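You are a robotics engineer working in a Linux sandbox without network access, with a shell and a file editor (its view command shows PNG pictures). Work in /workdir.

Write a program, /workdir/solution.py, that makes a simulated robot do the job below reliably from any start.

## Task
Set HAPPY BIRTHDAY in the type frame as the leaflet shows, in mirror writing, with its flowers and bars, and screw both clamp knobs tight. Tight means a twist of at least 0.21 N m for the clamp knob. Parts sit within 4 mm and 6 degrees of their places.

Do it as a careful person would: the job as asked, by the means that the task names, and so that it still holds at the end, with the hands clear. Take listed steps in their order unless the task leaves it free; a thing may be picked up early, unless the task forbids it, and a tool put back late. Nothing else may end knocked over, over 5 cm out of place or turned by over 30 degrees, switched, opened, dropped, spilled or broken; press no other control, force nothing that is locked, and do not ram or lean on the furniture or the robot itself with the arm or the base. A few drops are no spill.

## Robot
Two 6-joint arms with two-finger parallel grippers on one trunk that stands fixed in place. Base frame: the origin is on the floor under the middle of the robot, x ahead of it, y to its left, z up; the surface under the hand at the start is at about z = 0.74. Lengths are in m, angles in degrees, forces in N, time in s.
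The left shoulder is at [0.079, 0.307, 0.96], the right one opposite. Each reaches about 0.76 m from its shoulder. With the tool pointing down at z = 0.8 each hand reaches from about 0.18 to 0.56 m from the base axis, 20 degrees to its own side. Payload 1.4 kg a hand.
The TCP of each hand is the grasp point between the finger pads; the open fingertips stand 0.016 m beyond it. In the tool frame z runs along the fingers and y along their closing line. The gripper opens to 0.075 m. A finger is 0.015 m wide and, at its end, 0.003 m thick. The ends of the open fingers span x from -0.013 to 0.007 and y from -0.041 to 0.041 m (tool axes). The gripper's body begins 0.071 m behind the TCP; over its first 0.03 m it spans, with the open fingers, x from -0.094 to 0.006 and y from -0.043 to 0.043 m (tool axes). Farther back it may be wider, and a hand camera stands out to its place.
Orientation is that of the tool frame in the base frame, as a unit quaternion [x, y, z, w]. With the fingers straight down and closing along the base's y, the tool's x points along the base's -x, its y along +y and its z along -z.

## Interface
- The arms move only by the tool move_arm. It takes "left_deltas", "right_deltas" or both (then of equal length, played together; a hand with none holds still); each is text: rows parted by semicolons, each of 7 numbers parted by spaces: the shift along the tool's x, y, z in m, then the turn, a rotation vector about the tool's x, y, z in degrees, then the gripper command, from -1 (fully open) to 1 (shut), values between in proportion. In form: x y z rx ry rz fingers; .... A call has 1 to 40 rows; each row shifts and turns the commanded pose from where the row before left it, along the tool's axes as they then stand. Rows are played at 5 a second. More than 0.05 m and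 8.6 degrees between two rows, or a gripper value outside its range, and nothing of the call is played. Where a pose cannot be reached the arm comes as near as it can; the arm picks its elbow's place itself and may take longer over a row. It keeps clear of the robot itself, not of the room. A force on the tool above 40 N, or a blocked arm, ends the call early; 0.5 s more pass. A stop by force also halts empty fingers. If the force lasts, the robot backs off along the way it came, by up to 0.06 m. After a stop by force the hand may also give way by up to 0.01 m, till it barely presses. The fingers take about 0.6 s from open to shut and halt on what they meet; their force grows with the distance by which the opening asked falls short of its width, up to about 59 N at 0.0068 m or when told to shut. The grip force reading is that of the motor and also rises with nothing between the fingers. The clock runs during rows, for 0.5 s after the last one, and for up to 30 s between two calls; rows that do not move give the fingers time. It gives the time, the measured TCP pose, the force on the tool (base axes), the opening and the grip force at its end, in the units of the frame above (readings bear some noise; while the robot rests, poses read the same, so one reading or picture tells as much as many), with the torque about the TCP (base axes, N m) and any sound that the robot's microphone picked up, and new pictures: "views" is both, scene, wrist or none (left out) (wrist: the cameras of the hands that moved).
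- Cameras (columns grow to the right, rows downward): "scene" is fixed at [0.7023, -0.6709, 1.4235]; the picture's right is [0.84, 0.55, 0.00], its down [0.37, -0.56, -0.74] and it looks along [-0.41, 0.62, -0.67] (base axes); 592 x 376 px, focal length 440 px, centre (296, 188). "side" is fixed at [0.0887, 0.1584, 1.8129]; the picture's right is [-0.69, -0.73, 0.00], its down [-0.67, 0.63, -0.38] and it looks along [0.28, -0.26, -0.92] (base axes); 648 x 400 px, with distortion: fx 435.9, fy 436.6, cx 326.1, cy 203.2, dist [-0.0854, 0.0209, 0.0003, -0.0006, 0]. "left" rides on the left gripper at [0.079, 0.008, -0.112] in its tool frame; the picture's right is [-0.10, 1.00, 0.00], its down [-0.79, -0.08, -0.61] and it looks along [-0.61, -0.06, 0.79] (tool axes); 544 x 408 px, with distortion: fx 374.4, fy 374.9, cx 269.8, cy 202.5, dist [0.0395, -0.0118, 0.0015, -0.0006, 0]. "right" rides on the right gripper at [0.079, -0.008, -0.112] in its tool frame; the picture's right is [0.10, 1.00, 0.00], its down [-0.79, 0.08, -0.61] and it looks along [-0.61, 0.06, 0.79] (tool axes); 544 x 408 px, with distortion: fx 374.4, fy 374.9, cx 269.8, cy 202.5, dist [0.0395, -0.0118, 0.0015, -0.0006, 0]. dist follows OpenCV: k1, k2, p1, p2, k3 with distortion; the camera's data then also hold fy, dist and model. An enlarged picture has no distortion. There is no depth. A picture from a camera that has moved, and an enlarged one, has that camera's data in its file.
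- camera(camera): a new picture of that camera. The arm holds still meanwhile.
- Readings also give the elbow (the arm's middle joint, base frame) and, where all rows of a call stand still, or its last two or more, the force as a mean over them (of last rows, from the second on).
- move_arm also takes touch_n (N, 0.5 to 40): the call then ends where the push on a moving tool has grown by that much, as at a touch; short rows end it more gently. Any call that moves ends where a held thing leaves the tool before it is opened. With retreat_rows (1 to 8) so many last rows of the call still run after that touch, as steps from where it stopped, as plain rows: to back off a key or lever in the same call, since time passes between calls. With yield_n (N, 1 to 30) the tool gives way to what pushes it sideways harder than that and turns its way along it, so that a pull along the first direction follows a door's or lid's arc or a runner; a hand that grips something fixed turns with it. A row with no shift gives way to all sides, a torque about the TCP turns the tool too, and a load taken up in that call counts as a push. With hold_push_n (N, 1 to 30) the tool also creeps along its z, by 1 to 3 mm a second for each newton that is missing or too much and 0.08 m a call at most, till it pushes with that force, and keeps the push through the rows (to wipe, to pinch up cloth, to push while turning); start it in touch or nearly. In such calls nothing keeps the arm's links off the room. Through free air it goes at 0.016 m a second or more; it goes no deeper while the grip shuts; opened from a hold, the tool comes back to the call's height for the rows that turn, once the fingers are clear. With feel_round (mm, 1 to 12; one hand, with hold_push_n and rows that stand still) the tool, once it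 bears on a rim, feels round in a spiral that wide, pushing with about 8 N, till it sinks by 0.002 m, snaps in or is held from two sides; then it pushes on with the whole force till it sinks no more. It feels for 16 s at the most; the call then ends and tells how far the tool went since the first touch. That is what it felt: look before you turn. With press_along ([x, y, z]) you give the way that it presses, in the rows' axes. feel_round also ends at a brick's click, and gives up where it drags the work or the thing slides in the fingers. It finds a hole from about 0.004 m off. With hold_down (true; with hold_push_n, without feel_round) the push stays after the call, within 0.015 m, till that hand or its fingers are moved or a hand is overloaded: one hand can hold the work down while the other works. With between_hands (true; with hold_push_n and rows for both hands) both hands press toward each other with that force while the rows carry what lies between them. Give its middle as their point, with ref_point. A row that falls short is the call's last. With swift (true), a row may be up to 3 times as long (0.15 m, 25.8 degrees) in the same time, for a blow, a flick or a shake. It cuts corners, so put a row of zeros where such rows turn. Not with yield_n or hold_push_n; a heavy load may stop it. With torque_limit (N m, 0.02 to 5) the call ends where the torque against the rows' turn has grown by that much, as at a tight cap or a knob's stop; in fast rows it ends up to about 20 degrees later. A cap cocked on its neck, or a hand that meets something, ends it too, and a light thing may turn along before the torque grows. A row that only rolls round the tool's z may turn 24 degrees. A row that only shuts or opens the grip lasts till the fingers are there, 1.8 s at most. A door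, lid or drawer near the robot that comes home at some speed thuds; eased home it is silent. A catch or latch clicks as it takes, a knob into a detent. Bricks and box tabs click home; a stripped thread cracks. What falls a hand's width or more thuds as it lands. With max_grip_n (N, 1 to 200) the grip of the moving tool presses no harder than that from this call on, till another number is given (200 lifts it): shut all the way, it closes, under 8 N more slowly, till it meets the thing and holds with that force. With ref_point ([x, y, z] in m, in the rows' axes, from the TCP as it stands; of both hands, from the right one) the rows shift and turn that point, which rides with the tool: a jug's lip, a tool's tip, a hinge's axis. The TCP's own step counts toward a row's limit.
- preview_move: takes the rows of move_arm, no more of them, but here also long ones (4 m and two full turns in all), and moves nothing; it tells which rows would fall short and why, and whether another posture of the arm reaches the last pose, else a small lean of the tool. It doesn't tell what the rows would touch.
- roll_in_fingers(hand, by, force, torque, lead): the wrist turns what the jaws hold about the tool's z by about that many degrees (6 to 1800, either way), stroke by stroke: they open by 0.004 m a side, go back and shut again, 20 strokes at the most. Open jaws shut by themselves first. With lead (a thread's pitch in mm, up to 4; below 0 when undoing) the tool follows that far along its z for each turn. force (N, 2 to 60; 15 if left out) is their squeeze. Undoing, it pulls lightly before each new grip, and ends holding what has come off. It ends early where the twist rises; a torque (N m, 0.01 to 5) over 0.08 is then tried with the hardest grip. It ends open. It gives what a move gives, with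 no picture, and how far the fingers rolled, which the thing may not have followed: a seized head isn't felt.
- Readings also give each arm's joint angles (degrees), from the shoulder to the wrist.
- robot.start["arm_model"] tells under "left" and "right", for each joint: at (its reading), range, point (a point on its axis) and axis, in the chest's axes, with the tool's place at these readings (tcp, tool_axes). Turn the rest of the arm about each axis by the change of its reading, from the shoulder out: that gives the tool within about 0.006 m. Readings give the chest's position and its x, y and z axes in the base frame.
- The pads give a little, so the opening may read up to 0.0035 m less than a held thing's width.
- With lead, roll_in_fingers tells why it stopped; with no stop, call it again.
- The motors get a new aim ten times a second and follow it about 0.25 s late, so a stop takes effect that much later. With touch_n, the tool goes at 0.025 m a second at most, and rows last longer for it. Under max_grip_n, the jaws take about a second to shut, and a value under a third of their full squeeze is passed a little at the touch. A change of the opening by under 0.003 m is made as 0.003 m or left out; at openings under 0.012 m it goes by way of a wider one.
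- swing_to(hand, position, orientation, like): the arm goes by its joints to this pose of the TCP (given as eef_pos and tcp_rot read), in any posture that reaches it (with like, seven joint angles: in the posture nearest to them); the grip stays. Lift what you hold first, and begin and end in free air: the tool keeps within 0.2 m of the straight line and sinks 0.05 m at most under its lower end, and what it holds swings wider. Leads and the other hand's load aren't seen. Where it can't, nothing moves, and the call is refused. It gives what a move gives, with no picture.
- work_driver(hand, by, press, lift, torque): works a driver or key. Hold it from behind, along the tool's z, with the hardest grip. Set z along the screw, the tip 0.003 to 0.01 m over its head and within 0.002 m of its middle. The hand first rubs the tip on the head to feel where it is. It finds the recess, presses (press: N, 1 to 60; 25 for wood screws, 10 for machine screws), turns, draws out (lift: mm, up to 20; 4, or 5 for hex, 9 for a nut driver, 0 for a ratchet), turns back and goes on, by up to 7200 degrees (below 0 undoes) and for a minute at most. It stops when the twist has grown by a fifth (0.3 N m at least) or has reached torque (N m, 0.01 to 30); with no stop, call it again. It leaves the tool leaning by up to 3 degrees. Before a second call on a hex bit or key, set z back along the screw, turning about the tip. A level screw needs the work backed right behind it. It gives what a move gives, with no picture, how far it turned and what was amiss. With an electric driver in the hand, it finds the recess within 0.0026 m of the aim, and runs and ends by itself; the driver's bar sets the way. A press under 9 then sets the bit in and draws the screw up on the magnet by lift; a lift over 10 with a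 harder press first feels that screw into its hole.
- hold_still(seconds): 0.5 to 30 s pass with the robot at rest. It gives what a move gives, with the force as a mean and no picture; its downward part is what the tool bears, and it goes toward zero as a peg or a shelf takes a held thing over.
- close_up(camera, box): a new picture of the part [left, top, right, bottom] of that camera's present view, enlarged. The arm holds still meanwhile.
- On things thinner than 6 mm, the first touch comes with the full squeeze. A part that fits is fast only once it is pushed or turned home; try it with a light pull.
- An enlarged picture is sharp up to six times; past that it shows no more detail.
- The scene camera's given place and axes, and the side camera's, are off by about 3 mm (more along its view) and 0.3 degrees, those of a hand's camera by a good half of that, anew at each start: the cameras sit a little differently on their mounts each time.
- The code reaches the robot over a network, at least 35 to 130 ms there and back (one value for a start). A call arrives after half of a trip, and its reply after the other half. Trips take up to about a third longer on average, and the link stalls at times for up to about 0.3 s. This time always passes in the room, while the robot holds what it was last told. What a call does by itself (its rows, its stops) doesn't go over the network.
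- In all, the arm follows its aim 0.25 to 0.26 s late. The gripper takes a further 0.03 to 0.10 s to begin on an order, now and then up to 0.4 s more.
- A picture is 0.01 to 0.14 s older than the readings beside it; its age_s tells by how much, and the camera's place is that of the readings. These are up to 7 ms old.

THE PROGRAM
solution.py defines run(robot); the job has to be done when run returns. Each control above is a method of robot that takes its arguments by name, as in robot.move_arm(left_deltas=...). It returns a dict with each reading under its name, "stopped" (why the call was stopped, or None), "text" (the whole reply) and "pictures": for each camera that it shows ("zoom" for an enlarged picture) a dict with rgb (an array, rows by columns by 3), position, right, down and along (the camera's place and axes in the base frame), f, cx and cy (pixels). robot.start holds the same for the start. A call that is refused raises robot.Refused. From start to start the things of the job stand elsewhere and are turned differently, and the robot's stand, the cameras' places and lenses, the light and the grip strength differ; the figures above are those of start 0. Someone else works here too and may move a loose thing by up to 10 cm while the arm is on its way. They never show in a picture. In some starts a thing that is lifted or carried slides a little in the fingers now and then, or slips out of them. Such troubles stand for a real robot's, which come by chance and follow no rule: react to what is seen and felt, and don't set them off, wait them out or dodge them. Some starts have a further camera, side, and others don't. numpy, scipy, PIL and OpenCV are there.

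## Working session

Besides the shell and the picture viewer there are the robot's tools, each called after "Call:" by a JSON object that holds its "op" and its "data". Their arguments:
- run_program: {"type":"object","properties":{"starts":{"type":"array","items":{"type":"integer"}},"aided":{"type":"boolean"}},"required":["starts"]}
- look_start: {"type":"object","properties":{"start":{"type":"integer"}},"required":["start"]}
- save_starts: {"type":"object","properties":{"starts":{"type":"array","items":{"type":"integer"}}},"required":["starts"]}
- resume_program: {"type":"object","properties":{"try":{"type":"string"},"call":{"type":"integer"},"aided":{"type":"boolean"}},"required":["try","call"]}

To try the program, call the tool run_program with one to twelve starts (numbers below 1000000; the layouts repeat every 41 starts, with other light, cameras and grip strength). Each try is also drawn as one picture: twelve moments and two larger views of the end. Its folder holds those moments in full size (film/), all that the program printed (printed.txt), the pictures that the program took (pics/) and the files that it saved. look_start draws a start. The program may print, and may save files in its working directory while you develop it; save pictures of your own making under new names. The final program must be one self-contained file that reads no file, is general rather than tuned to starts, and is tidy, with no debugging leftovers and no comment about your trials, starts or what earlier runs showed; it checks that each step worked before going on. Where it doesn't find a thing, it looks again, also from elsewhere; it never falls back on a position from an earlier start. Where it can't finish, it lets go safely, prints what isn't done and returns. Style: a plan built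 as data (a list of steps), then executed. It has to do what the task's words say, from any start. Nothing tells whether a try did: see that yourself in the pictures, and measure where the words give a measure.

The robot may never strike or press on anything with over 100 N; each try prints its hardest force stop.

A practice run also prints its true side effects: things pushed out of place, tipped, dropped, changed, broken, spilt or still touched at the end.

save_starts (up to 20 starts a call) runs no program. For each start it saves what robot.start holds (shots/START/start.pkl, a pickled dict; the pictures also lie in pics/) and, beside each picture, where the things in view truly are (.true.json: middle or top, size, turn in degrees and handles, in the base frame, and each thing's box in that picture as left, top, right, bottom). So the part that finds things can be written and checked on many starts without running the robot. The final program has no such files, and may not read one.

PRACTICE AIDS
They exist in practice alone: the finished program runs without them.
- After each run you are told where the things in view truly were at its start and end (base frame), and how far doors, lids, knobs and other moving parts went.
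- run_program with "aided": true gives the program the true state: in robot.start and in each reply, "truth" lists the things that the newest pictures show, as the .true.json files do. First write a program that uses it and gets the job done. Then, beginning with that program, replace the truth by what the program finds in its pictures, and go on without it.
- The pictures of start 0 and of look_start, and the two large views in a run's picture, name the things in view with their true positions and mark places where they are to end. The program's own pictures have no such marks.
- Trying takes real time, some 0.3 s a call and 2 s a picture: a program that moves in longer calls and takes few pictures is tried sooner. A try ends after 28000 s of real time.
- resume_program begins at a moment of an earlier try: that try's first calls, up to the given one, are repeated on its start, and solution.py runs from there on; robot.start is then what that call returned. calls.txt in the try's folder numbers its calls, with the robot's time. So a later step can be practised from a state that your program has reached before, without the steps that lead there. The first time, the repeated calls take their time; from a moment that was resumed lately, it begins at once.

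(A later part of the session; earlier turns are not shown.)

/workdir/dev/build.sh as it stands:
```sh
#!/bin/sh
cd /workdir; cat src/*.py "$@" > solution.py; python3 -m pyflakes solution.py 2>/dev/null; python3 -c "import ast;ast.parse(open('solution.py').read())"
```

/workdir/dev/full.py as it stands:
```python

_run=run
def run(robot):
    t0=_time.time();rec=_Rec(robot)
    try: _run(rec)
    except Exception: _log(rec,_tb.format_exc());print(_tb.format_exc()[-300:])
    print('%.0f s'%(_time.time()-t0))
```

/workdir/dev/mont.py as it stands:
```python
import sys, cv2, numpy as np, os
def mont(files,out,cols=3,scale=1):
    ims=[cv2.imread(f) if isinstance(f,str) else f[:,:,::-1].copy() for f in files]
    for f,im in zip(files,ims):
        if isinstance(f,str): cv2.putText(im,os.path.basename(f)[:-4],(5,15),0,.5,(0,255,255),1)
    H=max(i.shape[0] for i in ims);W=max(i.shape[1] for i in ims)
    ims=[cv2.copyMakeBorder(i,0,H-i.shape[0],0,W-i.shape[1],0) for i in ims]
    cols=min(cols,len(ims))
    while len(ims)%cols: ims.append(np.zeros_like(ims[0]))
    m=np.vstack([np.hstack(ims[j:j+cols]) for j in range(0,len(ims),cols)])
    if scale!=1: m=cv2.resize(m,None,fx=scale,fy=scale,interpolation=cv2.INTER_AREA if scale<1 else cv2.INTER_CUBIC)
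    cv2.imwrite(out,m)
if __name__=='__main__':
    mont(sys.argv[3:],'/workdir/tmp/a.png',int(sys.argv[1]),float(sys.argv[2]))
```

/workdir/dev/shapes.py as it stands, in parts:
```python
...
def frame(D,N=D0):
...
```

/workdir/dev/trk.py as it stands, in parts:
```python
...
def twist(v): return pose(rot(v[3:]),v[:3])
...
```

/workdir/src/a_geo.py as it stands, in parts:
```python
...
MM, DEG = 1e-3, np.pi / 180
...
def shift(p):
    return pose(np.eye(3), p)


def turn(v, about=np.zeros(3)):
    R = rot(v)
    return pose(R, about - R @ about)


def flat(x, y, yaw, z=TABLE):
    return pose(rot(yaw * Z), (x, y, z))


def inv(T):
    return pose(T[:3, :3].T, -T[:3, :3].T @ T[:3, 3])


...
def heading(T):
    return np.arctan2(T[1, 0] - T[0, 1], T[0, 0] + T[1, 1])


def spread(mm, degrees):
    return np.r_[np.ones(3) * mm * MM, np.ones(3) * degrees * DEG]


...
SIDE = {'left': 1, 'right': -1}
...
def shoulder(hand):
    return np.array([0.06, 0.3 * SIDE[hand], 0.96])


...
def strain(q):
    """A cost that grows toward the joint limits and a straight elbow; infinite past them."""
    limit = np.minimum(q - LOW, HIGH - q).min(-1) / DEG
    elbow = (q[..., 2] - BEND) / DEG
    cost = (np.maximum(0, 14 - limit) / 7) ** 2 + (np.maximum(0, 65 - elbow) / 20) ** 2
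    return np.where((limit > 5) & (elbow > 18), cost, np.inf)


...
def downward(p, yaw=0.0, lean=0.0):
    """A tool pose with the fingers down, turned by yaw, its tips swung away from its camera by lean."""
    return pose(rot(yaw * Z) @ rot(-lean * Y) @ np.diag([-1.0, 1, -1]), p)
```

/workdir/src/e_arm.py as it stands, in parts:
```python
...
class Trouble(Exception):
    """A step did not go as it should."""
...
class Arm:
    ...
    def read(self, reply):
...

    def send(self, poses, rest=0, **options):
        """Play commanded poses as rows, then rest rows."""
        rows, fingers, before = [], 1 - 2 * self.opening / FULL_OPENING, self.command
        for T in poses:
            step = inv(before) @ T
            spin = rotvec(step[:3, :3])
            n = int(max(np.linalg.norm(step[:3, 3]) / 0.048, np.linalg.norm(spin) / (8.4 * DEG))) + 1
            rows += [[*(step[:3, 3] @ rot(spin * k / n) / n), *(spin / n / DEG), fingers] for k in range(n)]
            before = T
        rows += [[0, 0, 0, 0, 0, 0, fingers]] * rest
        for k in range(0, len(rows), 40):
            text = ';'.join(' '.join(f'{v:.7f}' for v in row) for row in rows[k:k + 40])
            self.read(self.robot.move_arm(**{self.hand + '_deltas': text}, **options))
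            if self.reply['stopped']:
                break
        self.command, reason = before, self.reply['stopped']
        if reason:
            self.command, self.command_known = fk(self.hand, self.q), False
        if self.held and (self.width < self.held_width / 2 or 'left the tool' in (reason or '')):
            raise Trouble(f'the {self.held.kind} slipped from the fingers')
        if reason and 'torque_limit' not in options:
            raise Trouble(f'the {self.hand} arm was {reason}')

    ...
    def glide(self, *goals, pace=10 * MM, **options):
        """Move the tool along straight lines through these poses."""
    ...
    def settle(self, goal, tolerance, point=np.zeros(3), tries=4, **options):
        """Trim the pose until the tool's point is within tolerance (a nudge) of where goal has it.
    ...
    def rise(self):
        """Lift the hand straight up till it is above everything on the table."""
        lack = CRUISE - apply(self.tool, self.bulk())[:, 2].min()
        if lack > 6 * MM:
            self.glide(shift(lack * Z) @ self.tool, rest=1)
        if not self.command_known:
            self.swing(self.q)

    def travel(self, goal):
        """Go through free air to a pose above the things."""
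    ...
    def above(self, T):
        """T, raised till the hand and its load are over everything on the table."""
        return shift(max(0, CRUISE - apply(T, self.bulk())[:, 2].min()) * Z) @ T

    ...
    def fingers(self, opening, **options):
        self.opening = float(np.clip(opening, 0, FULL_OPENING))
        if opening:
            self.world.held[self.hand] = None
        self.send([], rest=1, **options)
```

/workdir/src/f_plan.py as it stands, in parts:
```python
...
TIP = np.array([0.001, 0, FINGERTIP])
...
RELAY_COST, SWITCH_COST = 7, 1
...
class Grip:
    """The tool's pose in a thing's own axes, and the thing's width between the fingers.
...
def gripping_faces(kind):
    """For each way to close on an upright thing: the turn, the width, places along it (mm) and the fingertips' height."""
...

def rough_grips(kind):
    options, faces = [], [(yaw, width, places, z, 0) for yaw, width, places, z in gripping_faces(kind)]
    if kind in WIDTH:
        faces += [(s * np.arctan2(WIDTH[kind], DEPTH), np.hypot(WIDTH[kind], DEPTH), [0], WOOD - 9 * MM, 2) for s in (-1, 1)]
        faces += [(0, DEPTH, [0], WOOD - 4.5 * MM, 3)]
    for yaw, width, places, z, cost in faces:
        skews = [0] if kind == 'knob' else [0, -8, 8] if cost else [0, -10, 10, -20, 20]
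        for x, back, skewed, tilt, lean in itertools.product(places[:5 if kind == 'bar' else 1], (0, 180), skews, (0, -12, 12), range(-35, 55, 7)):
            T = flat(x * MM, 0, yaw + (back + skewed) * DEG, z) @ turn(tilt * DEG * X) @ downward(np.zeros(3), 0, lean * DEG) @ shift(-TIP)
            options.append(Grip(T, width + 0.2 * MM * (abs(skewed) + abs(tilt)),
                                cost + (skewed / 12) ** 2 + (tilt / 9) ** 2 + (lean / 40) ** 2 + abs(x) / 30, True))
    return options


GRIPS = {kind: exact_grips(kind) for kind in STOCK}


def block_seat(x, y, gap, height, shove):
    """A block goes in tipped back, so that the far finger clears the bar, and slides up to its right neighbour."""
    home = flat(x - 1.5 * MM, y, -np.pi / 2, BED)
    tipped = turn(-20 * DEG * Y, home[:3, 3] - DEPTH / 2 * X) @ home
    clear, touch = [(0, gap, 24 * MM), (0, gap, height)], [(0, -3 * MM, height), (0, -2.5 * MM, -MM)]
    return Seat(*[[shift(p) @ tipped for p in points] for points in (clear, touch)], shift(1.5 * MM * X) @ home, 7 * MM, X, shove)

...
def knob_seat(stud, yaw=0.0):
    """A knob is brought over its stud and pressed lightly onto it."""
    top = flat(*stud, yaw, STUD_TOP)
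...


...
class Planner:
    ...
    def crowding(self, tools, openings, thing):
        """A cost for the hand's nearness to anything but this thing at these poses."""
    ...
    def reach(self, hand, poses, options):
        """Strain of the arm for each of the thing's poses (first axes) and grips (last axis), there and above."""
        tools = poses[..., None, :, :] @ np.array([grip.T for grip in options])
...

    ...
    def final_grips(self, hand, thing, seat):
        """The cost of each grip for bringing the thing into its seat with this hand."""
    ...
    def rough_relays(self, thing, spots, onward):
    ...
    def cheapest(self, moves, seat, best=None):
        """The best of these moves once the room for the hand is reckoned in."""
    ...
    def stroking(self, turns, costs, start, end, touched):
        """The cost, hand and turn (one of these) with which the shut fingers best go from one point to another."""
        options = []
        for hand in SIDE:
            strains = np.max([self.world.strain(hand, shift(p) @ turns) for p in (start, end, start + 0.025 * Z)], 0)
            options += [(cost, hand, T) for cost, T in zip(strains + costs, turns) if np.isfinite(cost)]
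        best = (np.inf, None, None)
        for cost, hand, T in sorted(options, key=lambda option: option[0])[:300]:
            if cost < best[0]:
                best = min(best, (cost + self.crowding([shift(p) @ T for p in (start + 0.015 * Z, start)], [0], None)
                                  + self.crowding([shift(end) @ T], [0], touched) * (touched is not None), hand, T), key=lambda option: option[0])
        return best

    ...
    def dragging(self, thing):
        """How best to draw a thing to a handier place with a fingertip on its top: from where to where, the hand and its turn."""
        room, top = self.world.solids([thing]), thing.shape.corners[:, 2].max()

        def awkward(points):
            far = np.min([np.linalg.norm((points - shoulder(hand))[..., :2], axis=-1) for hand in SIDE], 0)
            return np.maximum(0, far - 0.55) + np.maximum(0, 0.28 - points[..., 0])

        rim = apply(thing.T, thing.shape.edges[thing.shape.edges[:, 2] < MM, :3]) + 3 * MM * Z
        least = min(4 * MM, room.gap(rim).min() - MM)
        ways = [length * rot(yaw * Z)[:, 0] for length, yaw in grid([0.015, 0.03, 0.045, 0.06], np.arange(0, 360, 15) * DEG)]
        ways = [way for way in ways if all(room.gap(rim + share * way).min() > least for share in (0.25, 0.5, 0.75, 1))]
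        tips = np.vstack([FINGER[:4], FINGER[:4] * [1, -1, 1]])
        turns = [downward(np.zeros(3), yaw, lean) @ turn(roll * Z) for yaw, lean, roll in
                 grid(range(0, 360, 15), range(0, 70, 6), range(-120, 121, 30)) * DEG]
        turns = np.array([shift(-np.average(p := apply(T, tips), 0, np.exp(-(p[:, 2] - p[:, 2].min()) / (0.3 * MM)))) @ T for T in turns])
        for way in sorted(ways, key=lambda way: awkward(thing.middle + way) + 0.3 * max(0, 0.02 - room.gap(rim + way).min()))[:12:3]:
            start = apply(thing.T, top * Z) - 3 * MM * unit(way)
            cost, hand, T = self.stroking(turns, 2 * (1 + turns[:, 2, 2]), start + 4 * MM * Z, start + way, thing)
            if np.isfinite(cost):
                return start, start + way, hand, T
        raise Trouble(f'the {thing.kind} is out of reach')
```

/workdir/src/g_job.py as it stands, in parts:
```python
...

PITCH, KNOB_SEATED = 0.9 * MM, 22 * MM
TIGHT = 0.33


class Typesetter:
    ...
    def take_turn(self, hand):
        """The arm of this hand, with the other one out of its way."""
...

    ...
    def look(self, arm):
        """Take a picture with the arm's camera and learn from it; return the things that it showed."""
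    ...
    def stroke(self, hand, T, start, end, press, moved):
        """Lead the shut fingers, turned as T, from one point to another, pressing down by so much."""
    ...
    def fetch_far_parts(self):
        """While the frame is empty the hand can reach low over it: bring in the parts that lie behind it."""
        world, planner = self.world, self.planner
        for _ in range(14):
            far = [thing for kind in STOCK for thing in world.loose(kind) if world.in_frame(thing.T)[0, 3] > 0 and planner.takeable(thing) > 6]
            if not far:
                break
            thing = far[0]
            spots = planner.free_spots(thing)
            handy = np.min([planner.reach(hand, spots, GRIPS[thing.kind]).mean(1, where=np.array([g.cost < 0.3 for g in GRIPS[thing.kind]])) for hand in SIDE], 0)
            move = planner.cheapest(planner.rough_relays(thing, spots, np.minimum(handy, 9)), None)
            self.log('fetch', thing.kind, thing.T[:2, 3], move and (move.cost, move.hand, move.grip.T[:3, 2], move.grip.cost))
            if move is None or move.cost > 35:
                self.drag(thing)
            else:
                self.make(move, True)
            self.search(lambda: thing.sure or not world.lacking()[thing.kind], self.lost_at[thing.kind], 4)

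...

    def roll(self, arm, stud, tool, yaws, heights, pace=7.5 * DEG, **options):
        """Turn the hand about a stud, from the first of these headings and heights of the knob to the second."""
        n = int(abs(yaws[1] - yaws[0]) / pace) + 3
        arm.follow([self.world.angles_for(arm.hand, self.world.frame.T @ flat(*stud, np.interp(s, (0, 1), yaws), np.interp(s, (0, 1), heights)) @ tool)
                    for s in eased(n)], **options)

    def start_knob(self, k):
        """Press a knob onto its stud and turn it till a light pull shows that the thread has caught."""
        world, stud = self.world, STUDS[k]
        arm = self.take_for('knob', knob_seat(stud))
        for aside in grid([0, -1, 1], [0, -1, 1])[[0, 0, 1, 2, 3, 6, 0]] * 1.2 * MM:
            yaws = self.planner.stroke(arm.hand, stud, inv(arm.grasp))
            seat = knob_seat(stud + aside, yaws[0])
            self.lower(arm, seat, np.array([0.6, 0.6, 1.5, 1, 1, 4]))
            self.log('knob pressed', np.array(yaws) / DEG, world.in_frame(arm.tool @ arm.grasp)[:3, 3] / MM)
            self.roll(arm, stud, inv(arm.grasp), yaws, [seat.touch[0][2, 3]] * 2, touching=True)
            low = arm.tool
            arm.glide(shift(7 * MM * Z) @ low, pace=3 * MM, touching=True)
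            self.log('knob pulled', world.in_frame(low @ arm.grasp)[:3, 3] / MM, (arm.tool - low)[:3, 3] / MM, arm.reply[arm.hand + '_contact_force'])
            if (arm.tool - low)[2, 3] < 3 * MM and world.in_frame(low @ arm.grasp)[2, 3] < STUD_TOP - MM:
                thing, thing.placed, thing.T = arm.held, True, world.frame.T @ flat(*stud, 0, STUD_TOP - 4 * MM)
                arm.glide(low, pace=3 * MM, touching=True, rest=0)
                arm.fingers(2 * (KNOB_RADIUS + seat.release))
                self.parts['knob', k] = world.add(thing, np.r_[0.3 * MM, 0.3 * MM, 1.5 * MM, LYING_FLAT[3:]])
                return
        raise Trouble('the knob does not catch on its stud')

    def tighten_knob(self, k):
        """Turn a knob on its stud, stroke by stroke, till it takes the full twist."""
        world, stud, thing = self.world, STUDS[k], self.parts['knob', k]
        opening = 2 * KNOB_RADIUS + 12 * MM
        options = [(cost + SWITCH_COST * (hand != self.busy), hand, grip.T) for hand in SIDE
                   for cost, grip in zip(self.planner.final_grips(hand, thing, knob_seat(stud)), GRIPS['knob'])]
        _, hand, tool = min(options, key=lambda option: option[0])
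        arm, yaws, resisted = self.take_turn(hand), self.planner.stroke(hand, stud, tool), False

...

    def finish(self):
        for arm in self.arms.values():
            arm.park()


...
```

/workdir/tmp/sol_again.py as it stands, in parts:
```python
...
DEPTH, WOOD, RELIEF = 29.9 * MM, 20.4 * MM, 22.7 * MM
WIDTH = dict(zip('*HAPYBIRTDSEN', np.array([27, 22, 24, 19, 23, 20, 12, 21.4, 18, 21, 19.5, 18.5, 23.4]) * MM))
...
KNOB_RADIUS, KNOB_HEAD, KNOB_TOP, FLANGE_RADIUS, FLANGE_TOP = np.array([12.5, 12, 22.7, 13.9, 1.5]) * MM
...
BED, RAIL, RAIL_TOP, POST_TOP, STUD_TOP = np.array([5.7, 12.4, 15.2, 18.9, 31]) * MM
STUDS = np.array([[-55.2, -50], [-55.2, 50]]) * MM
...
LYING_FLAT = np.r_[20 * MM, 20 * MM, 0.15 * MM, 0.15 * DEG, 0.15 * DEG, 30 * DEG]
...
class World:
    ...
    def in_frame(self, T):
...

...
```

```bash
cd /workdir && python3 - <<'E'
import re
p='src/g_job.py';s=open(p).read()
a=s.index("    def tighten_knob");b=s.index("    def finish")
s=s[:a]+'''    def grip_knob(self, arm, k, tool, yaw, force, look):
        """Take hold of a knob on its stud with the hand at this heading; return the knob's height."""
        world, stud, thing = self.world, STUDS[k], self.parts['knob', k]
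        height, opening = world.in_frame(thing.T)[2, 3], 2 * KNOB_RADIUS + 12 * MM
        goal = world.frame.T @ flat(*stud, yaw, height) @ tool
        now = world.in_frame(arm.tool @ inv(tool))
        if arm.opening > 2 * KNOB_RADIUS and np.linalg.norm(now[:3, 3] - [*stud, height]) < 0.01 and now[2, 2] > np.cos(4 * DEG):
            arm.opening = opening
            self.roll(arm, stud, tool, (yaw + 0.3 - (yaw + 0.3 - heading(now)) % (2 * np.pi), yaw), [height] * 2, rest=1)
        else:
            arm.rise()
            arm.opening = opening
            arm.travel(arm.above(goal))
            self.look(arm)
            arm.glide(goal)
        if look:
            seen = thing in self.look(arm)
            height = max(POST_TOP, world.in_frame(thing.T)[2, 3])
            self.log('  knob seen', seen, (world.in_frame(thing.T)[:3, 3] / MM).round(1))
        miss = arm.settle(world.frame.T @ flat(*stud, yaw, height) @ tool, np.array([1.8, 1.8, 1.8, 2, 2, 5]) * spread(1, 1), TIP)
        arm.fingers(0, max_grip_n=force)
        self.log('  knob grip', miss, arm.width)
        if abs(arm.width - 2 * KNOB_RADIUS) > 3 * MM:
            raise Trouble('the fingers did not close on the knob')
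        return height

    def tighten_knob(self, k):
        """Run a knob down stroke by stroke till it resists; then draw it up in small steps with the full grip, reading the twist."""
        world, stud, thing = self.world, STUDS[k], self.parts['knob', k]
        options = [(cost + SWITCH_COST * (hand != self.busy), hand, grip.T) for hand in SIDE
                   for cost, grip in zip(self.planner.final_grips(hand, thing, knob_seat(stud)), GRIPS['knob'])]
        _, hand, tool = min(options, key=lambda option: option[0])
        arm, (first, last), resists = self.take_turn(hand), self.planner.stroke(hand, stud, tool), False
        for count in range(int(8 * 2 * np.pi / (first - last)) + 5):
            height = self.grip_knob(arm, k, tool, first, 200 if resists else 35, resists or count % 2 == 0)
            yaws, twists = np.arange(first, max(last, first - 70 * DEG), -4 * DEG) if resists else np.linspace(first, last, 4), [0]
            for step in zip(yaws, yaws[1:]):
                self.roll(arm, stud, tool, step, [height - 0.5 * MM] * 2, touching=True, rest=0)
                twists.append(arm.reply[hand + '_ft_torque'][2])
                if min(twists[-2:]) > FULL_TWIST if resists else twists[-1] > RUNNING_TWIST:
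                    break
            self.log('stroke', resists, round(height / MM, 1), np.array([first, step[1]]) / DEG, twists[1:], arm.width)
            arm.fingers(2 * KNOB_RADIUS + 12 * MM)
            if resists and max(map(min, twists, twists[1:])) > TIGHT_TWIST and height < KNOB_SEATED + 2 * MM:
                return arm.rise()
            thing.T = shift(-min(PITCH * (first - step[1]) / (2 * np.pi), height - POST_TOP) * Z) @ thing.T
            world.cov[world.slots[thing][2], world.slots[thing][2]] += (0.4 * MM) ** 2
            resists = max(twists) > RUNNING_TWIST
        raise Trouble('the knob does not come tight')

'''+s[b:]
s=s.replace('''PITCH, KNOB_SEATED = 0.9 * MM, 22 * MM
TIGHT = 0.33
''','''PITCH, KNOB_SEATED = 1.0 * MM, 21 * MM
# Readings of the twist (N m) hold up to 0.1 of the joints' friction, and tight is 0.21.
RUNNING_TWIST, TIGHT_TWIST, FULL_TWIST = 0.15, 0.32, 0.4
''')
s=s.replace("np.r_[0.3 * MM, 0.3 * MM, 1.5 * MM, LYING_FLAT[3:]])","np.r_[0.3 * MM, 0.3 * MM, 1.5 * MM, LYING_FLAT[3:5], DEG])")
s=s.replace("world.frame.T @ flat(*stud, 0, STUD_TOP - 4 * MM)","world.frame.T @ flat(*stud, 0, STUD_TOP - 5 * MM)")
s=s.replace("""pace=7.5 * DEG, **options):""","""**options):""").replace("abs(yaws[1] - yaws[0]) / pace) + 3","abs(yaws[1] - yaws[0]) / (7.5 * DEG)) + 3")
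s=s.replace("""            handy = np.min([planner.reach(hand, spots, GRIPS[thing.kind]).mean(1, where=np.array([g.cost < 0.3 for g in GRIPS[thing.kind]])) for hand in SIDE], 0)
            move = planner.cheapest(planner.rough_relays(thing, spots, np.minimum(handy, 9)), None)
""","""            move = planner.cheapest(planner.rough_relays(thing, spots, 150 * awkwardness(spots[:, :3, 3])), None)
""")
open(p,'w').write(s)

p='src/f_plan.py';s=open(p).read()
a=s.index("def rough_grips");b=s.index("GRIPS = {")
s=s[:a]+'''def rough_grips(kind):
    faces = [(yaw, width, places, z, 0) for yaw, width, places, z in gripping_faces(kind)]
    if kind in WIDTH:
        faces = [(yaw, width, [0, 6 - (WIDTH[kind] + DEPTH - width) / 2 / MM], z, 0) for yaw, width, _, z, _ in faces]
        faces += [(s * np.arctan2(WIDTH[kind], DEPTH), np.hypot(WIDTH[kind], DEPTH), [0], WOOD - 9 * MM, 2) for s in (-1, 1)]
        faces += [(0, DEPTH, [0], WOOD - 4.5 * MM, 3)]
    options = []
    for yaw, width, places, z, cost in faces:
        skews = [0] if kind == 'knob' else [0, -8, 8] if cost else [0, -10, 10, -20, 20]
        for x, back, skewed, tilt, lean in itertools.product(places, (0, 180), skews, (0, -12, 12), [*range(-35, 45, 7), 46, 50, 53]):
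            T = flat(0, 0, yaw + back * DEG, z) @ flat(x * MM, 0, skewed * DEG, 0) @ turn(tilt * DEG * X) @ downward(np.zeros(3), 0, lean * DEG)
            options.append(Grip(T @ shift(-TIP), width + 0.2 * MM * (abs(skewed) + abs(tilt)),
                                cost + (skewed / 12) ** 2 + (tilt / 9) ** 2 + (lean / 40) ** 2 + abs(x) / (30 if kind == 'bar' else 4), True))
    return options


def awkwardness(points):
    """How far these points lie outside the part of the table where the hands work well."""
    far = np.min([np.linalg.norm((points - shoulder(hand))[..., :2], axis=-1) for hand in SIDE], 0)
    return np.maximum(0, far - 0.55) + np.maximum(0, 0.28 - points[..., 0])


'''+s[b:]
s=s.replace('''
        def awkward(points):
            far = np.min([np.linalg.norm((points - shoulder(hand))[..., :2], axis=-1) for hand in SIDE], 0)
            return np.maximum(0, far - 0.55) + np.maximum(0, 0.28 - points[..., 0])

''','').replace("awkward(thing.middle","awkwardness(thing.middle")
open(p,'w').write(s)
p='src/e_arm.py';s=open(p).read()
s=s.replace("        if reason and 'torque_limit' not in options:","        if reason:")
open(p,'w').write(s)
p='src/a_geo.py';s=open(p).read()
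s=s.replace("(elbow > 18)","(elbow > 16)")
open(p,'w').write(s)
E
sh dev/build.sh dev/rec.py dev/full.py; sed -n '/def dragging/,/tips =/p' src/f_plan.py
```

```text
    def dragging(self, thing):
        """How best to draw a thing to a handier place with a fingertip on its top: from where to where, the hand and its turn."""
        room, top = self.world.solids([thing]), thing.shape.corners[:, 2].max()
        rim = apply(thing.T, thing.shape.edges[thing.shape.edges[:, 2] < MM, :3]) + 3 * MM * Z
        least = min(4 * MM, room.gap(rim).min() - MM)
        ways = [length * rot(yaw * Z)[:, 0] for length, yaw in grid([0.015, 0.03, 0.045, 0.06], np.arange(0, 360, 15) * DEG)]
        ways = [way for way in ways if all(room.gap(rim + share * way).min() > least for share in (0.25, 0.5, 0.75, 1))]
        tips = np.vstack([FINGER[:4], FINGER[:4] * [1, -1, 1]])
```

Call:
{"op": "run_program", "data": {"starts": [0,1]}}

```text
start 0: the program ran to its end; ended at 464 s after 250 calls; force stops 0; side effects: none; picture: runs/017_start0/film.png
truly, at the start (base frame, m): flower type block middle [0.366, -0.27, 0.752], turned 138.0 degrees; letter h type block middle [0.481, -0.194, 0.752], turned 160.0 degrees; letter a type block middle [0.508, 0.114, 0.752], turned -83.0 degrees; letter p type block middle [0.243, -0.402, 0.752], turned -32.0 degrees; letter p type block middle [0.561, -0.317, 0.752], turned -135.0 degrees; letter y type block middle [0.298, 0.448, 0.752], turned 130.0 degrees; flower type block middle [0.3, -0.166, 0.752], turned 49.0 degrees; letter b type block middle [0.348, 0.222, 0.752], turned -44.0 degrees; letter i type block middle [0.492, -0.008, 0.752], turned -1.0 degrees; letter r type block middle [0.232, -0.007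, 0.752], turned 32.0 degrees; letter t type block middle [0.173, -0.117, 0.752], turned -76.0 degrees; letter h type block middle [0.372, 0.129, 0.752], turned 95.0 degrees; letter d type block middle [0.291, -0.255, 0.752], turned -22.0 degrees; letter a type block middle [0.42, 0.377, 0.752], turned -107.0 degrees; letter y type block middle [0.525, -0.133, 0.752], turned 178.0 degrees; spacing bar middle [0.222, 0.146, 0.747], turned -128.0 degrees
truly, at the end (base frame, m): flower type block middle [0.408, 0.068, 0.758], turned -90.0 degrees; letter h type block middle [0.408, -0.044, 0.758], turned -90.0 degrees; letter a type block middle [0.408, -0.021, 0.758], turned -90.0 degrees; letter p type block middle [0.408, 0.02, 0.758], turned -90.0 degrees; letter p type block middle [0.408, 0.001, 0.758], turned -90.0 degrees; letter y type block middle [0.298, 0.448, 0.752], turned 130.0 degrees; flower type block middle [0.406, -0.068, 0.758], turned 90.0 degrees; letter b type block middle [0.348, 0.222, 0.752], turned -44.0 degrees; letter i type block middle [0.492, -0.008, 0.752], turned -1.0 degrees; letter r type block middle [0.232, -0.007, 0.752], turned 32.0 degrees; letter t type block middle [0.173, -0.117, 0.752], turned -76.0 degrees; letter h type block middle [0.372, 0.129, 0.752], turned 95.0 degrees; letter d type block middle [0.291, -0.255, 0.752], turned -22.0 degrees; letter a type block middle [0.42, 0.377, 0.752], turned -107.0 degrees; letter y type block middle [0.408, 0.041, 0.758], turned -90.0 degrees; spacing bar middle [0.375, 0.0, 0.753], turned 90.0 degrees
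Stopped: there is no room to push. Not done: close up the first row; set B of BIRTHDAY; set I of BIRTHDAY; set R of BIRTHDAY; set T of BIRTHDAY; set H of BIRTHDAY; set D of BIRTHDAY; set A of BIRTHDAY; set Y of BIRTHDAY; close up the second row; lay the clamp bar; start knob 1 on its stud; screw knob 1 tight; start knob 2 on its stud; screw knob 2 tight; take the hands clear.
402 s

start 1: the program ran to its end; ended at 415 s after 231 calls; force stops 0; side effects: none; picture: runs/017_start1/film.png
truly, at the start (base frame, m): flower type block middle [0.323, -0.156, 0.752], turned 144.0 degrees; letter h type block middle [0.318, -0.25, 0.752], turned 56.0 degrees; letter a type block middle [0.25, 0.402, 0.752], turned 66.0 degrees; letter p type block middle [0.49, -0.232, 0.752], turned -72.0 degrees; letter p type block middle [0.271, 0.031, 0.752], turned -172.0 degrees; letter y type block middle [0.484, 0.357, 0.752], turned -42.0 degrees; flower type block middle [0.29, 0.172, 0.752], turned -7.0 degrees; letter b type block middle [0.317, 0.332, 0.752], turned 125.0 degrees; letter i type block middle [0.349, -0.056, 0.752], turned -172.0 degrees; letter t type block middle [0.288, 0.092, 0.752], turned -17.0 degrees; letter h type block middle [0.241, 0.106, 0.752], turned 80.0 degrees; letter d type block middle [0.251, -0.259, 0.752], turned -66.0 degrees; letter a type block middle [0.302, 0.273, 0.752], turned -131.0 degrees; letter y type block middle [0.485, -0.133, 0.752], turned -29.0 degrees; spacing bar middle [0.561, 0.252, 0.747], turned 90.0 degrees; spacing bar middle [0.501, 0.497, 0.747], turned 173.0 degrees
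truly, at the end (base frame, m): flower type block middle [0.461, 0.167, 0.758], turned 90.0 degrees; letter h type block middle [0.457, 0.056, 0.758], turned 90.0 degrees; letter a type block middle [0.46, 0.079, 0.758], turned -90.0 degrees; letter p type block middle [0.457, 0.12, 0.758], turned -90.0 degrees; letter p type block middle [0.459, 0.101, 0.758], turned -90.0 degrees; letter y type block middle [0.461, 0.141, 0.758], turned -90.0 degrees; flower type block middle [0.457, 0.032, 0.758], turned -90.0 degrees; letter b type block middle [0.317, 0.332, 0.752], turned 125.0 degrees; letter i type block middle [0.349, -0.056, 0.752], turned -172.0 degrees; letter r type block middle [0.243, 0.527, 0.752], turned -114.0 degrees; letter t type block middle [0.288, 0.092, 0.752], turned -17.0 degrees; letter h type block middle [0.241, 0.106, 0.752], turned 80.0 degrees; letter d type block middle [0.251, -0.259, 0.752], turned -66.0 degrees; letter a type block middle [0.302, 0.273, 0.752], turned -131.0 degrees; letter y type block middle [0.485, -0.133, 0.752], turned -29.0 degrees; spacing bar middle [0.426, 0.1, 0.753], turned 90.0 degrees
Stopped: there is no room to push. Not done: close up the first row; set B of BIRTHDAY; set I of BIRTHDAY; set R of BIRTHDAY; set T of BIRTHDAY; set H of BIRTHDAY; set D of BIRTHDAY; set A of BIRTHDAY; set Y of BIRTHDAY; close up the second row; lay the clamp bar; start knob 1 on its stud; screw knob 1 tight; start knob 2 on its stud; screw knob 2 tight; take the hands clear.
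358 s
```

```bash
cd /workdir && grep -vE "pick (miss|set)|put (miss|set)|  grasp|  width" runs/017_start0/out.txt | cut -c1-170 | tail -75; grep -E "TROUBLE|short|lies|inspected" runs/017_start1/out.txt | cut -c1-150
```

```text
  31    84 scan {'Y': 1, 'bar': 1, 'clamp': 1}
  33    90 scan {'Y': 1, 'bar': 1}
  35    94 scan {'Y': 1, 'bar': 1}
  38   107 scan {'bar': 1}
  40   110 scan {'bar': 1}
  43   119 scan {'bar': 1}
  45   124 scan {'bar': 1}
  48   131 scan {'bar': 1}
  50   136 scan {}
  50   136 == fetch the parts behind the frame
  50   136 == lay spacing bar 1
  50   136 bar seats [np.float64(0.558208581429072), np.float64(4.0064), np.float64(8.0064), np.float64(12.0064)]
  50   136 move bar left cost 1.2 direct  [0.446 0.263] [19.  0. 23.] [ 0.  0. -1.] 0.036000000000000004
  64   158   put down [-0.5  3.4  1.   0.7  0.3  0.2]
  69   164   lies True [-0.3 -0.  -0.   0.   0.   0.1]
  71   169   inspected -0.00016466122191303393 [-0.4 -0.1 -0.1  0.   0.   0.1]
  71   169 == set * of *HAPPY*
  71   169 move * right cost 1.0 direct  [ 0.299 -0.163] [ 1.794 -0.    26.831] [-0.174  0.    -0.985] 0.0479
  86   195   put down [-1.8  2.8  1.1  0.3 -0.1  0.1]
  91   201   lies True [-0.6  1.6  0.   0.  -0.   3. ]
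  91   201 == set H of *HAPPY*
  91   201 move H right cost 0.0 direct  [ 0.48  -0.191] [ 1.794 -0.    26.831] [-0.174  0.    -0.985] 0.0479
 105   225   put down [-0.6  4.4  1.5  0.2 -0.3  0.1]
 110   231   lies True [0.5 2.3 0.  0.  0.  0.4]
 110   231 == set A of *HAPPY*
 110   231 move A left cost 1.2 direct  [0.507 0.117] [-4.533  0.    26.277] [ 0.342  0.    -0.94 ] 0.0479
 125   258   put down [2.3 4.9 0.7 0.1 0.3 0.2]
 130   264   lies True [ 0.6  0.9  0.1 -0.   0.   0.4]
 130   264 == set P of *HAPPY*
 130   264 move P right cost 1.5 direct  [ 0.56  -0.315] [ 2.533 -0.    26.277] [-0.342  0.    -0.94 ] 0.0479
 145   292   put down [-1.2  4.8  2.   0.3 -0.3  0.2]
 150   298   lies True [-0.3  3.1  0.  -0.  -0.   0.9]
 150   298 == set P of *HAPPY*
 150   298 move P right cost 8.2 relay  [ 0.241 -0.4  ] [ 0.   1.  25.4] [ 0.  0. -1.] 0.037
 164   322   put down [-0.5  0.2  1.3  0.1 -0.  -0. ]
 167   324   lies True [-1.   0.3 -0.  -0.   0.  -0.4]
 167   324 move P right cost 0.3 direct  [ 0.274 -0.35 ] [-0.206 -0.    26.831] [-0.174  0.    -0.985] 0.0479
 181   347   put down [-1.   4.3  1.5  0.6  0.   0.1]
 186   353   lies True [ 0.3  2.3  0.  -0.  -0.   0.5]
 186   353 == set Y of *HAPPY*
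 186   353 move Y right cost 0.2 direct  [ 0.524 -0.131] [ 4.533 -0.    26.277] [-0.342  0.    -0.94 ] 0.0479
 200   375   put down [-0.9  4.2  1.7  0.5 -0.5  0.1]
 205   382   lies True [ 0.2  2.4  0.  -0.  -0.   0.5]
 205   382 == set * of *HAPPY*
 205   382 move * right cost 0.0 direct  [ 0.365 -0.268] [ 1.794 -0.    26.831] [-0.174  0.    -0.985] 0.0479
 219   406   put down [-2.2  3.8  1.3  0.7 -0.3  0.2]
 224   412   lies True [0.2 2.9 0.  0.  0.  0.4]
 224   412 == lay spacing bar 2
 224   412 bar seats [np.float64(0.6422477590427045), np.float64(3.0064), np.float64(6.0064), np.float64(9.0064), np.float64(12.0064), np.float64(15.0064)]
 224   412 move bar left cost 3.4 direct  [0.222 0.148] [-21.   0.  23.] [ 0.  0. -1.] 0.036000000000000004
 244   448   put down [-1.6  4.2  2.8  1.3  0.4 -0.1]
 247   452   lies True [-2.   0.8  0.   0.   0.  -0.1]
 249   455   inspected -5.694790590235477e-05 [-1.8  0.7 -0.   0.  -0.  -0.1]
 249   455 == close up the first row
 249   455 short [np.float64(8.9)]
 249   455 push inf None
 249   455 TROUBLE close up the first row there is no room to push
 249   455 short [np.float64(8.9)]
 249   455 push inf None
 249   455 TROUBLE close up the first row there is no room to push
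 249   455 short [np.float64(8.9)]
 249   455 push inf None
 249   455 TROUBLE close up the first row there is no room to push
 249   455 short [np.float64(8.9)]
 249   455 push inf None
 249   455 TROUBLE close up the first row there is no room to push
 249   455 short [np.float64(8.9)]
 249   455 push inf None
 249   455 TROUBLE close up the first row there is no room to push
 249   455 short [np.float64(8.9)]
 249   455 push inf None
 249   455 TROUBLE close up the first row there is no room to push
 249   455 short [np.float64(8.9)]
 249   455 push inf None
 249   455 TROUBLE close up the first row there is no room to push
  53   114   lies True [-3.9 -2.6  0.  -0.  -0.  -0.1]
  57   125   inspected 0.0023279136682505443 [-4.2 -0.3  0.2 -0.2 -0.  -0.2]
  76   153   lies True [ 3.1  0.8  0.  -0.  -0.   0.3]
  97   189   lies False [ 0. -0. -0.  0.  0. -0.]
  99   193   inspected 0.00030073553215166464 [ 1.7  2.   0.   0.  -0.   1.5]
 119   230   lies True [ 5.3  1.8  0.  -0.  -0.   0.6]
 139   260   lies False [ 0. -0.  0.  0. -0. -0.]
 141   264   inspected 0.00018171091836906642 [ 3.9  1.6  0.   0.  -0.  -3.4]
 167   307   lies True [ 2.2  2.7 -0.   0.  -0.   2.4]
 190   346   lies True [ 5.2  1.2  0.  -0.  -0.  -1.9]
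 210   376   lies True [ 5.9  1.   0.  -0.   0.   0.3]
 228   402   lies True [-2.3  0.9 -0.   0.  -0.   0.1]
 230   408   inspected -0.0005454479348525939 [-2.3 -0.1 -0.1  0.   0.   0.1]
 230   408 short [np.float64(9.1)]
 230   408 TROUBLE close up the first row there is no room to push
 230   408 short [np.float64(9.1)]
 230   408 TROUBLE close up the first row there is no room to push
 230   408 short [np.float64(9.1)]
 230   408 TROUBLE close up the first row there is no room to push
 230   408 short [np.float64(9.1)]
 230   408 TROUBLE close up the first row there is no room to push
 230   408 short [np.float64(9.1)]
 230   408 TROUBLE close up the first row there is no room to push
 230   408 short [np.float64(9.1)]
 230   408 TROUBLE close up the first row there is no room to push
 230   408 short [np.float64(9.1)]
 230   408 TROUBLE close up the first row there is no room to push
```

```bash
cd /workdir && python3 - <<'E'
p='src/f_plan.py';s=open(p).read()
s=s.replace('''                best = min(best, (cost + self.crowding([shift(p) @ T for p in (start + 0.015 * Z, start)], [0], None)
                                  + self.crowding([shift(end) @ T], [0], touched) * (touched is not None), hand, T), key=lambda option: option[0])
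''','''                cost += self.crowding([shift(p) @ T for p in (start + 0.015 * Z, start)], [0], None)
                cost += self.crowding([shift(end) @ T], [0], touched) if touched else 0
                best = min(best, (cost, hand, T), key=lambda option: option[0])
''')
open(p,'w').write(s)
E
sh dev/build.sh dev/rec.py dev/full.py; python3 dev/again.py runs/017_start0 -n; tail -4 tmp/again/out.txt
```

```text
replay: end of log
 249   455   inspected -5.694790590235477e-05 [-1.8  0.7 -0.   0.  -0.  -0.1]
 249   455 == close up the first row
 249   455 short [np.float64(8.9)]
 249   455 push 0.04557670055092056 right
```

Call:
{"op": "run_program", "data": {"starts": [2,3]}}

```text
start 2: the program ran to its end; ended at 490 s after 252 calls; force stops 0; side effects: none; picture: runs/018_start2/film.png
truly, at the start (base frame, m): flower type block middle [0.442, -0.133, 0.752], turned 43.0 degrees; letter h type block middle [0.306, -0.03, 0.752], turned 94.0 degrees; letter a type block middle [0.305, 0.177, 0.752], turned -176.0 degrees; letter p type block middle [0.302, 0.118, 0.752], turned -26.0 degrees; letter p type block middle [0.589, -0.068, 0.752], turned -1.0 degrees; letter y type block middle [0.348, 0.092, 0.752], turned -79.0 degrees; flower type block middle [0.409, 0.383, 0.752], turned -73.0 degrees; letter b type block middle [0.372, 0.248, 0.752], turned 170.0 degrees; letter i type block middle [0.401, -0.061, 0.752], turned 24.0 degrees; letter r type block middle [0.249, 0.159, 0.752], turned 177.0 degrees; letter t type block middle [0.281, 0.03, 0.752], turned 114.0 degrees; letter h type block middle [0.412, 0.319, 0.752], turned 165.0 degrees; letter d type block middle [0.52, -0.169, 0.752], turned 163.0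 degrees; letter a type block middle [0.608, 0.39, 0.752], turned -56.0 degrees; letter y type block middle [0.506, -0.091, 0.752], turned -24.0 degrees; spacing bar middle [0.516, 0.451, 0.747], turned -175.0 degrees
truly, at the end (base frame, m): flower type block middle [0.442, -0.133, 0.752], turned 43.0 degrees; letter h type block middle [0.508, 0.056, 0.758], turned 90.0 degrees; letter a type block middle [0.305, 0.177, 0.752], turned -176.0 degrees; letter p type block middle [0.508, 0.101, 0.758], turned -90.0 degrees; letter p type block middle [0.508, 0.12, 0.758], turned -90.0 degrees; letter y type block middle [0.508, 0.141, 0.758], turned -90.0 degrees; flower type block middle [0.508, 0.032, 0.758], turned 90.0 degrees; letter b type block middle [0.372, 0.248, 0.752], turned 170.0 degrees; letter i type block middle [0.401, -0.061, 0.752], turned 24.0 degrees; letter r type block middle [0.249, 0.159, 0.752], turned 177.0 degrees; letter t type block middle [0.281, 0.03, 0.752], turned 114.0 degrees; letter h type block middle [0.412, 0.319, 0.752], turned 165.0 degrees; letter d type block middle [0.52, -0.169, 0.752], turned 163.0 degrees; letter a type block middle [0.508, 0.079, 0.758], turned -90.0 degrees; letter y type block middle [0.506, -0.091, 0.752], turned -24.0 degrees; spacing bar middle [0.532, 0.1, 0.753], turned 90.0 degrees
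Stopped: the * is not where it was. Not done: set * of *HAPPY*; lay spacing bar 2; close up the first row; set B of BIRTHDAY; set I of BIRTHDAY; set R of BIRTHDAY; set T of BIRTHDAY; set H of BIRTHDAY; set D of BIRTHDAY; set A of BIRTHDAY; set Y of BIRTHDAY; close up the second row; lay the clamp bar; start knob 1 on its stud; screw knob 1 tight; start knob 2 on its stud; screw knob 2 tight; take the hands clear.
400 s

start 3: the program ran to its end; ended at 307 s after 127 calls; force stops 0; side effects: none; picture: runs/018_start3/film.png
truly, at the start (base frame, m): flower type block middle [0.607, -0.024, 0.752], turned -151.0 degrees; letter h type block middle [0.476, -0.17, 0.752], turned 64.0 degrees; letter a type block middle [0.592, 0.03, 0.752], turned 91.0 degrees; letter p type block middle [0.671, -0.305, 0.752], turned 92.0 degrees; letter p type block middle [0.291, 0.18, 0.752], turned -69.0 degrees; letter y type block middle [0.319, 0.251, 0.752], turned -96.0 degrees; flower type block middle [0.509, 0.377, 0.752], turned 114.0 degrees; letter b type block middle [0.401, 0.151, 0.752], turned 175.0 degrees; letter i type block middle [0.489, -0.344, 0.752], turned 36.0 degrees; letter r type block middle [0.479, 0.222, 0.752], turned -70.0 degrees; letter t type block middle [0.479, -0.259, 0.752], turned 106.0 degrees; letter h type block middle [0.379, 0.285, 0.752], turned -165.0 degrees; letter d type block middle [0.602, -0.373, 0.752], turned -158.0 degrees; letter a type block middle [0.357, -0.121, 0.752], turned 132.0 degrees; letter y type block middle [0.324, -0.264, 0.752], turned 54.0 degrees; spacing bar middle [0.555, 0.227, 0.747], turned -89.0 degrees
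truly, at the end (base frame, m): flower type block middle [0.607, -0.024, 0.752], turned -151.0 degrees; letter h type block middle [0.476, -0.17, 0.752], turned 64.0 degrees; letter a type block middle [0.592, 0.03, 0.752], turned 91.0 degrees; letter p type block middle [0.671, -0.305, 0.752], turned 92.0 degrees; letter p type block middle [0.291, 0.18, 0.752], turned -69.0 degrees; letter y type block middle [0.319, 0.251, 0.752], turned -96.0 degrees; flower type block middle [0.502, 0.371, 0.752], turned 119.0 degrees; letter b type block middle [0.401, 0.151, 0.752], turned 175.0 degrees; letter i type block middle [0.489, -0.344, 0.752], turned 36.0 degrees; letter r type block middle [0.479, 0.222, 0.752], turned -70.0 degrees; letter t type block middle [0.479, -0.259, 0.752], turned 106.0 degrees; letter h type block middle [0.379, 0.285, 0.752], turned -165.0 degrees; letter d type block middle [0.602, -0.373, 0.752], turned -158.0 degrees; letter a type block middle [0.357, -0.121, 0.752], turned 132.0 degrees; letter y type block middle [0.324, -0.264, 0.752], turned 54.0 degrees; spacing bar middle [0.532, 0.0, 0.753], turned -90.0 degrees
Stopped: the * is not where it was. Not done: set * of *HAPPY*; set H of *HAPPY*; set A of *HAPPY*; set P of *HAPPY*; set P of *HAPPY*; set Y of *HAPPY*; set * of *HAPPY*; lay spacing bar 2; close up the first row; set B of BIRTHDAY; set I of BIRTHDAY; set R of BIRTHDAY; set T of BIRTHDAY; set H of BIRTHDAY; set D of BIRTHDAY; set A of BIRTHDAY; set Y of BIRTHDAY; close up the second row; lay the clamp bar; start knob 1 on its stud; screw knob 1 tight; start knob 2 on its stud; screw knob 2 tight; take the hands clear.
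230 s
```

```bash
cd /workdir && tail -22 runs/018_start2/out.txt | cut -c1-170; echo; grep -vE "pick (miss|set)|put (miss|set)|  grasp|  width" runs/018_start3/out.txt | cut -c1-170 | tail -60; ls runs/018_start2/o02[2-5]* runs/018_start3/o0[01]*
```

```text
 224   424   lies True [ 0.2  0.4  0.  -0.   0.  -0.1]
 224   424 == set * of *HAPPY*
 224   424 move * right cost 4.3 direct  [ 0.441 -0.133] [ 9.519 -0.    23.799] [-0.643  0.    -0.766] 0.0479
 227   434 TROUBLE set * of *HAPPY* the * is not where it was
 229   439 scan {}
 229   439 move * right cost 3.3 direct  [ 0.441 -0.133] [ 9.519 -0.    23.799] [-0.643  0.    -0.766] 0.0479
 231   443 TROUBLE set * of *HAPPY* the * is not where it was
 233   448 scan {}
 233   448 move * right cost 3.3 direct  [ 0.441 -0.133] [ 9.519 -0.    23.799] [-0.643  0.    -0.766] 0.0479
 235   453 TROUBLE set * of *HAPPY* the * is not where it was
 237   457 scan {}
 237   457 move * right cost 3.3 direct  [ 0.441 -0.133] [ 9.519 -0.    23.799] [-0.643  0.    -0.766] 0.0479
 239   460 TROUBLE set * of *HAPPY* the * is not where it was
 241   464 scan {}
 241   464 move * right cost 3.3 direct  [ 0.441 -0.133] [ 9.519 -0.    23.799] [-0.643  0.    -0.766] 0.0479
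 243   468 TROUBLE set * of *HAPPY* the * is not where it was
 245   472 scan {}
 245   472 move * right cost 3.3 direct  [ 0.441 -0.133] [ 9.519 -0.    23.799] [-0.643  0.    -0.766] 0.0479
 247   476 TROUBLE set * of *HAPPY* the * is not where it was
 249   481 scan {}
 249   481 move * right cost 3.3 direct  [ 0.441 -0.133] [ 9.519 -0.    23.799] [-0.643  0.    -0.766] 0.0479
 251   486 TROUBLE set * of *HAPPY* the * is not where it was

   0     0 == find the type frame
  17    40 frame [ 0.466 -0.008  0.74 ] easel [(np.float64(0.7528323833417245), array([ 0.642, -0.018]), np.float64(-0.03272492347489368))]
  17    40 == find the parts
  19    47 scan {'*': 2, 'H': 1, 'P': 2, 'Y': 2, 'I': 1, 'D': 1, 'bar': 2, 'clamp': 1}
  21    52 scan {'*': 2, 'H': 1, 'P': 1, 'Y': 1, 'bar': 2, 'clamp': 1}
  23    57 scan {'*': 2, 'H': 1, 'bar': 2, 'clamp': 1}
  26    70 scan {'*': 2, 'bar': 1, 'clamp': 1}
  28    74 scan {'*': 2, 'bar': 1, 'clamp': 1}
  30    79 scan {'*': 1, 'bar': 1, 'clamp': 1}
  33    86 scan {'*': 1, 'bar': 1}
  35    91 scan {'*': 1, 'bar': 1}
  37    98 scan {'*': 1, 'bar': 1}
  40   110 scan {'bar': 1}
  42   114 scan {'bar': 1}
  45   126 scan {'bar': 1}
  47   130 scan {'bar': 1}
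  50   142 scan {'bar': 1}
  52   147 scan {'bar': 1}
  54   151 scan {'bar': 1}
  56   158 scan {'bar': 1}
  59   166 scan {'bar': 1}
  62   174 scan {'bar': 1}
  64   178 scan {'bar': 1}
  64   178 == fetch the parts behind the frame
  64   178 == lay spacing bar 1
  64   178 bar seats [np.float64(2.534524594990071), np.float64(4.138000175500647), np.float64(8.104747302816135), np.float64(12.104747302816127)]
  64   178 move bar left cost 7.2 direct  [0.561 0.215] [24.533 -0.    22.377] [-0.342  0.    -0.94 ] 0.036000000000000004
  85   213   put down [-0.8  1.9  0.9  0.7  0.2  0.2]
  90   219   lies True [-0.3  0.4  0.  -0.  -0.  -0.2]
  92   223   inspected 0.00010049602392622498 [-0.3  0.1  0.   0.  -0.  -0.2]
  92   223 == set * of *HAPPY*
  92   223 move * left cost 0.7 direct  [0.52  0.367] [-7.134  0.    25.256] [ 0.5    0.    -0.866] 0.0479
 102   239 TROUBLE set * of *HAPPY* the fingers did not close on the *
 103   241 move * right cost 2.6 direct  [ 0.607 -0.038] [ 9.519 -0.    23.799] [-0.643  0.    -0.766] 0.0479
 106   252 TROUBLE set * of *HAPPY* the * is not where it was
 108   256 scan {'*': 1, 'bar': 1}
 108   256 move * right cost 1.6 direct  [ 0.607 -0.038] [ 9.519 -0.    23.799] [-0.643  0.    -0.766] 0.0479
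 110   261 TROUBLE set * of *HAPPY* the * is not where it was
 112   267 scan {'*': 1, 'bar': 1}
 112   267 move * right cost 1.6 direct  [ 0.607 -0.038] [ 9.519 -0.    23.799] [-0.643  0.    -0.766] 0.0479
 114   272 TROUBLE set * of *HAPPY* the * is not where it was
 116   277 scan {'*': 1, 'bar': 1}
 116   277 move * right cost 1.6 direct  [ 0.607 -0.038] [ 9.519 -0.    23.799] [-0.643  0.    -0.766] 0.0479
 118   282 TROUBLE set * of *HAPPY* the * is not where it was
 120   288 scan {'*': 1, 'bar': 1}
 120   288 move * right cost 1.6 direct  [ 0.607 -0.038] [ 9.519 -0.    23.799] [-0.643  0.    -0.766] 0.0479
 122   294 TROUBLE set * of *HAPPY* the * is not where it was
 124   297 scan {'*': 1, 'bar': 1}
 124   297 move * right cost 1.6 direct  [ 0.607 -0.038] [ 9.519 -0.    23.799] [-0.643  0.    -0.766] 0.0479
 126   301 TROUBLE set * of *HAPPY* the * is not where it was
runs/018_start2/o0224.jpg
runs/018_start2/o0227.jpg
runs/018_start2/o0229.jpg
runs/018_start2/o0231.jpg
runs/018_start2/o0233.jpg
runs/018_start2/o0235.jpg
runs/018_start2/o0237.jpg
runs/018_start2/o0239.jpg
runs/018_start2/o0241.jpg
runs/018_start2/o0243.jpg
runs/018_start2/o0245.jpg
runs/018_start2/o0247.jpg
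runs/018_start2/o0249.jpg
runs/018_start2/o0251.jpg
runs/018_start3/o0006.jpg
runs/018_start3/o0009.jpg
runs/018_start3/o0012.jpg
runs/018_start3/o0015.jpg
runs/018_start3/o0017.jpg
runs/018_start3/o0019.jpg
runs/018_start3/o0021.jpg
runs/018_start3/o0023.jpg
runs/018_start3/o0026.jpg
runs/018_start3/o0028.jpg
runs/018_start3/o0030.jpg
runs/018_start3/o0033.jpg
runs/018_start3/o0035.jpg
runs/018_start3/o0037.jpg
runs/018_start3/o0040.jpg
runs/018_start3/o0042.jpg
runs/018_start3/o0045.jpg
runs/018_start3/o0047.jpg
runs/018_start3/o0050.jpg
runs/018_start3/o0052.jpg
runs/018_start3/o0054.jpg
runs/018_start3/o0056.jpg
runs/018_start3/o0059.jpg
runs/018_start3/o0062.jpg
runs/018_start3/o0064.jpg
runs/018_start3/o0066.jpg
runs/018_start3/o0068.jpg
runs/018_start3/o0075.jpg
runs/018_start3/o0077.jpg
runs/018_start3/o0079.jpg
runs/018_start3/o0082.jpg
runs/018_start3/o0090.jpg
runs/018_start3/o0092.jpg
runs/018_start3/o0094.jpg
runs/018_start3/o0096.jpg
runs/018_start3/o0106.jpg
runs/018_start3/o0108.jpg
runs/018_start3/o0110.jpg
runs/018_start3/o0112.jpg
runs/018_start3/o0114.jpg
runs/018_start3/o0116.jpg
runs/018_start3/o0118.jpg
runs/018_start3/o0120.jpg
runs/018_start3/o0122.jpg
runs/018_start3/o0124.jpg
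runs/018_start3/o0126.jpg
```

```bash
cd /workdir && sed -n '/^  92/,/^ 103/p' runs/018_start3/out.txt | cut -c1-200; python3 dev/mont.py 3 0.55 runs/018_start2/o0227.jpg runs/018_start2/o0229.jpg runs/018_start3/o0094.jpg runs/018_start3/o0096.jpg runs/018_start3/o0106.jpg runs/018_start3/o0108.jpg
```

```text
  92   223   inspected 0.00010049602392622498 [-0.3  0.1  0.   0.  -0.  -0.2]
  92   223 == set * of *HAPPY*
  92   223 move * left cost 0.7 direct  [0.52  0.367] [-7.134  0.    25.256] [ 0.5    0.    -0.866] 0.0479
  96   231   pick miss False [-0.6  1.6 16.9  2.7  1.5  0. ]
 100   237   pick set  [-2.7  2.4 15.2  3.   2.  -0.1]
 101   238   width 0.0 0.0299 38.1
 102   239 TROUBLE set * of *HAPPY* the fingers did not close on the *
 103   241 move * right cost 2.6 direct  [ 0.607 -0.038] [ 9.519 -0.    23.799] [-0.643  0.    -0.766] 0.0479
```

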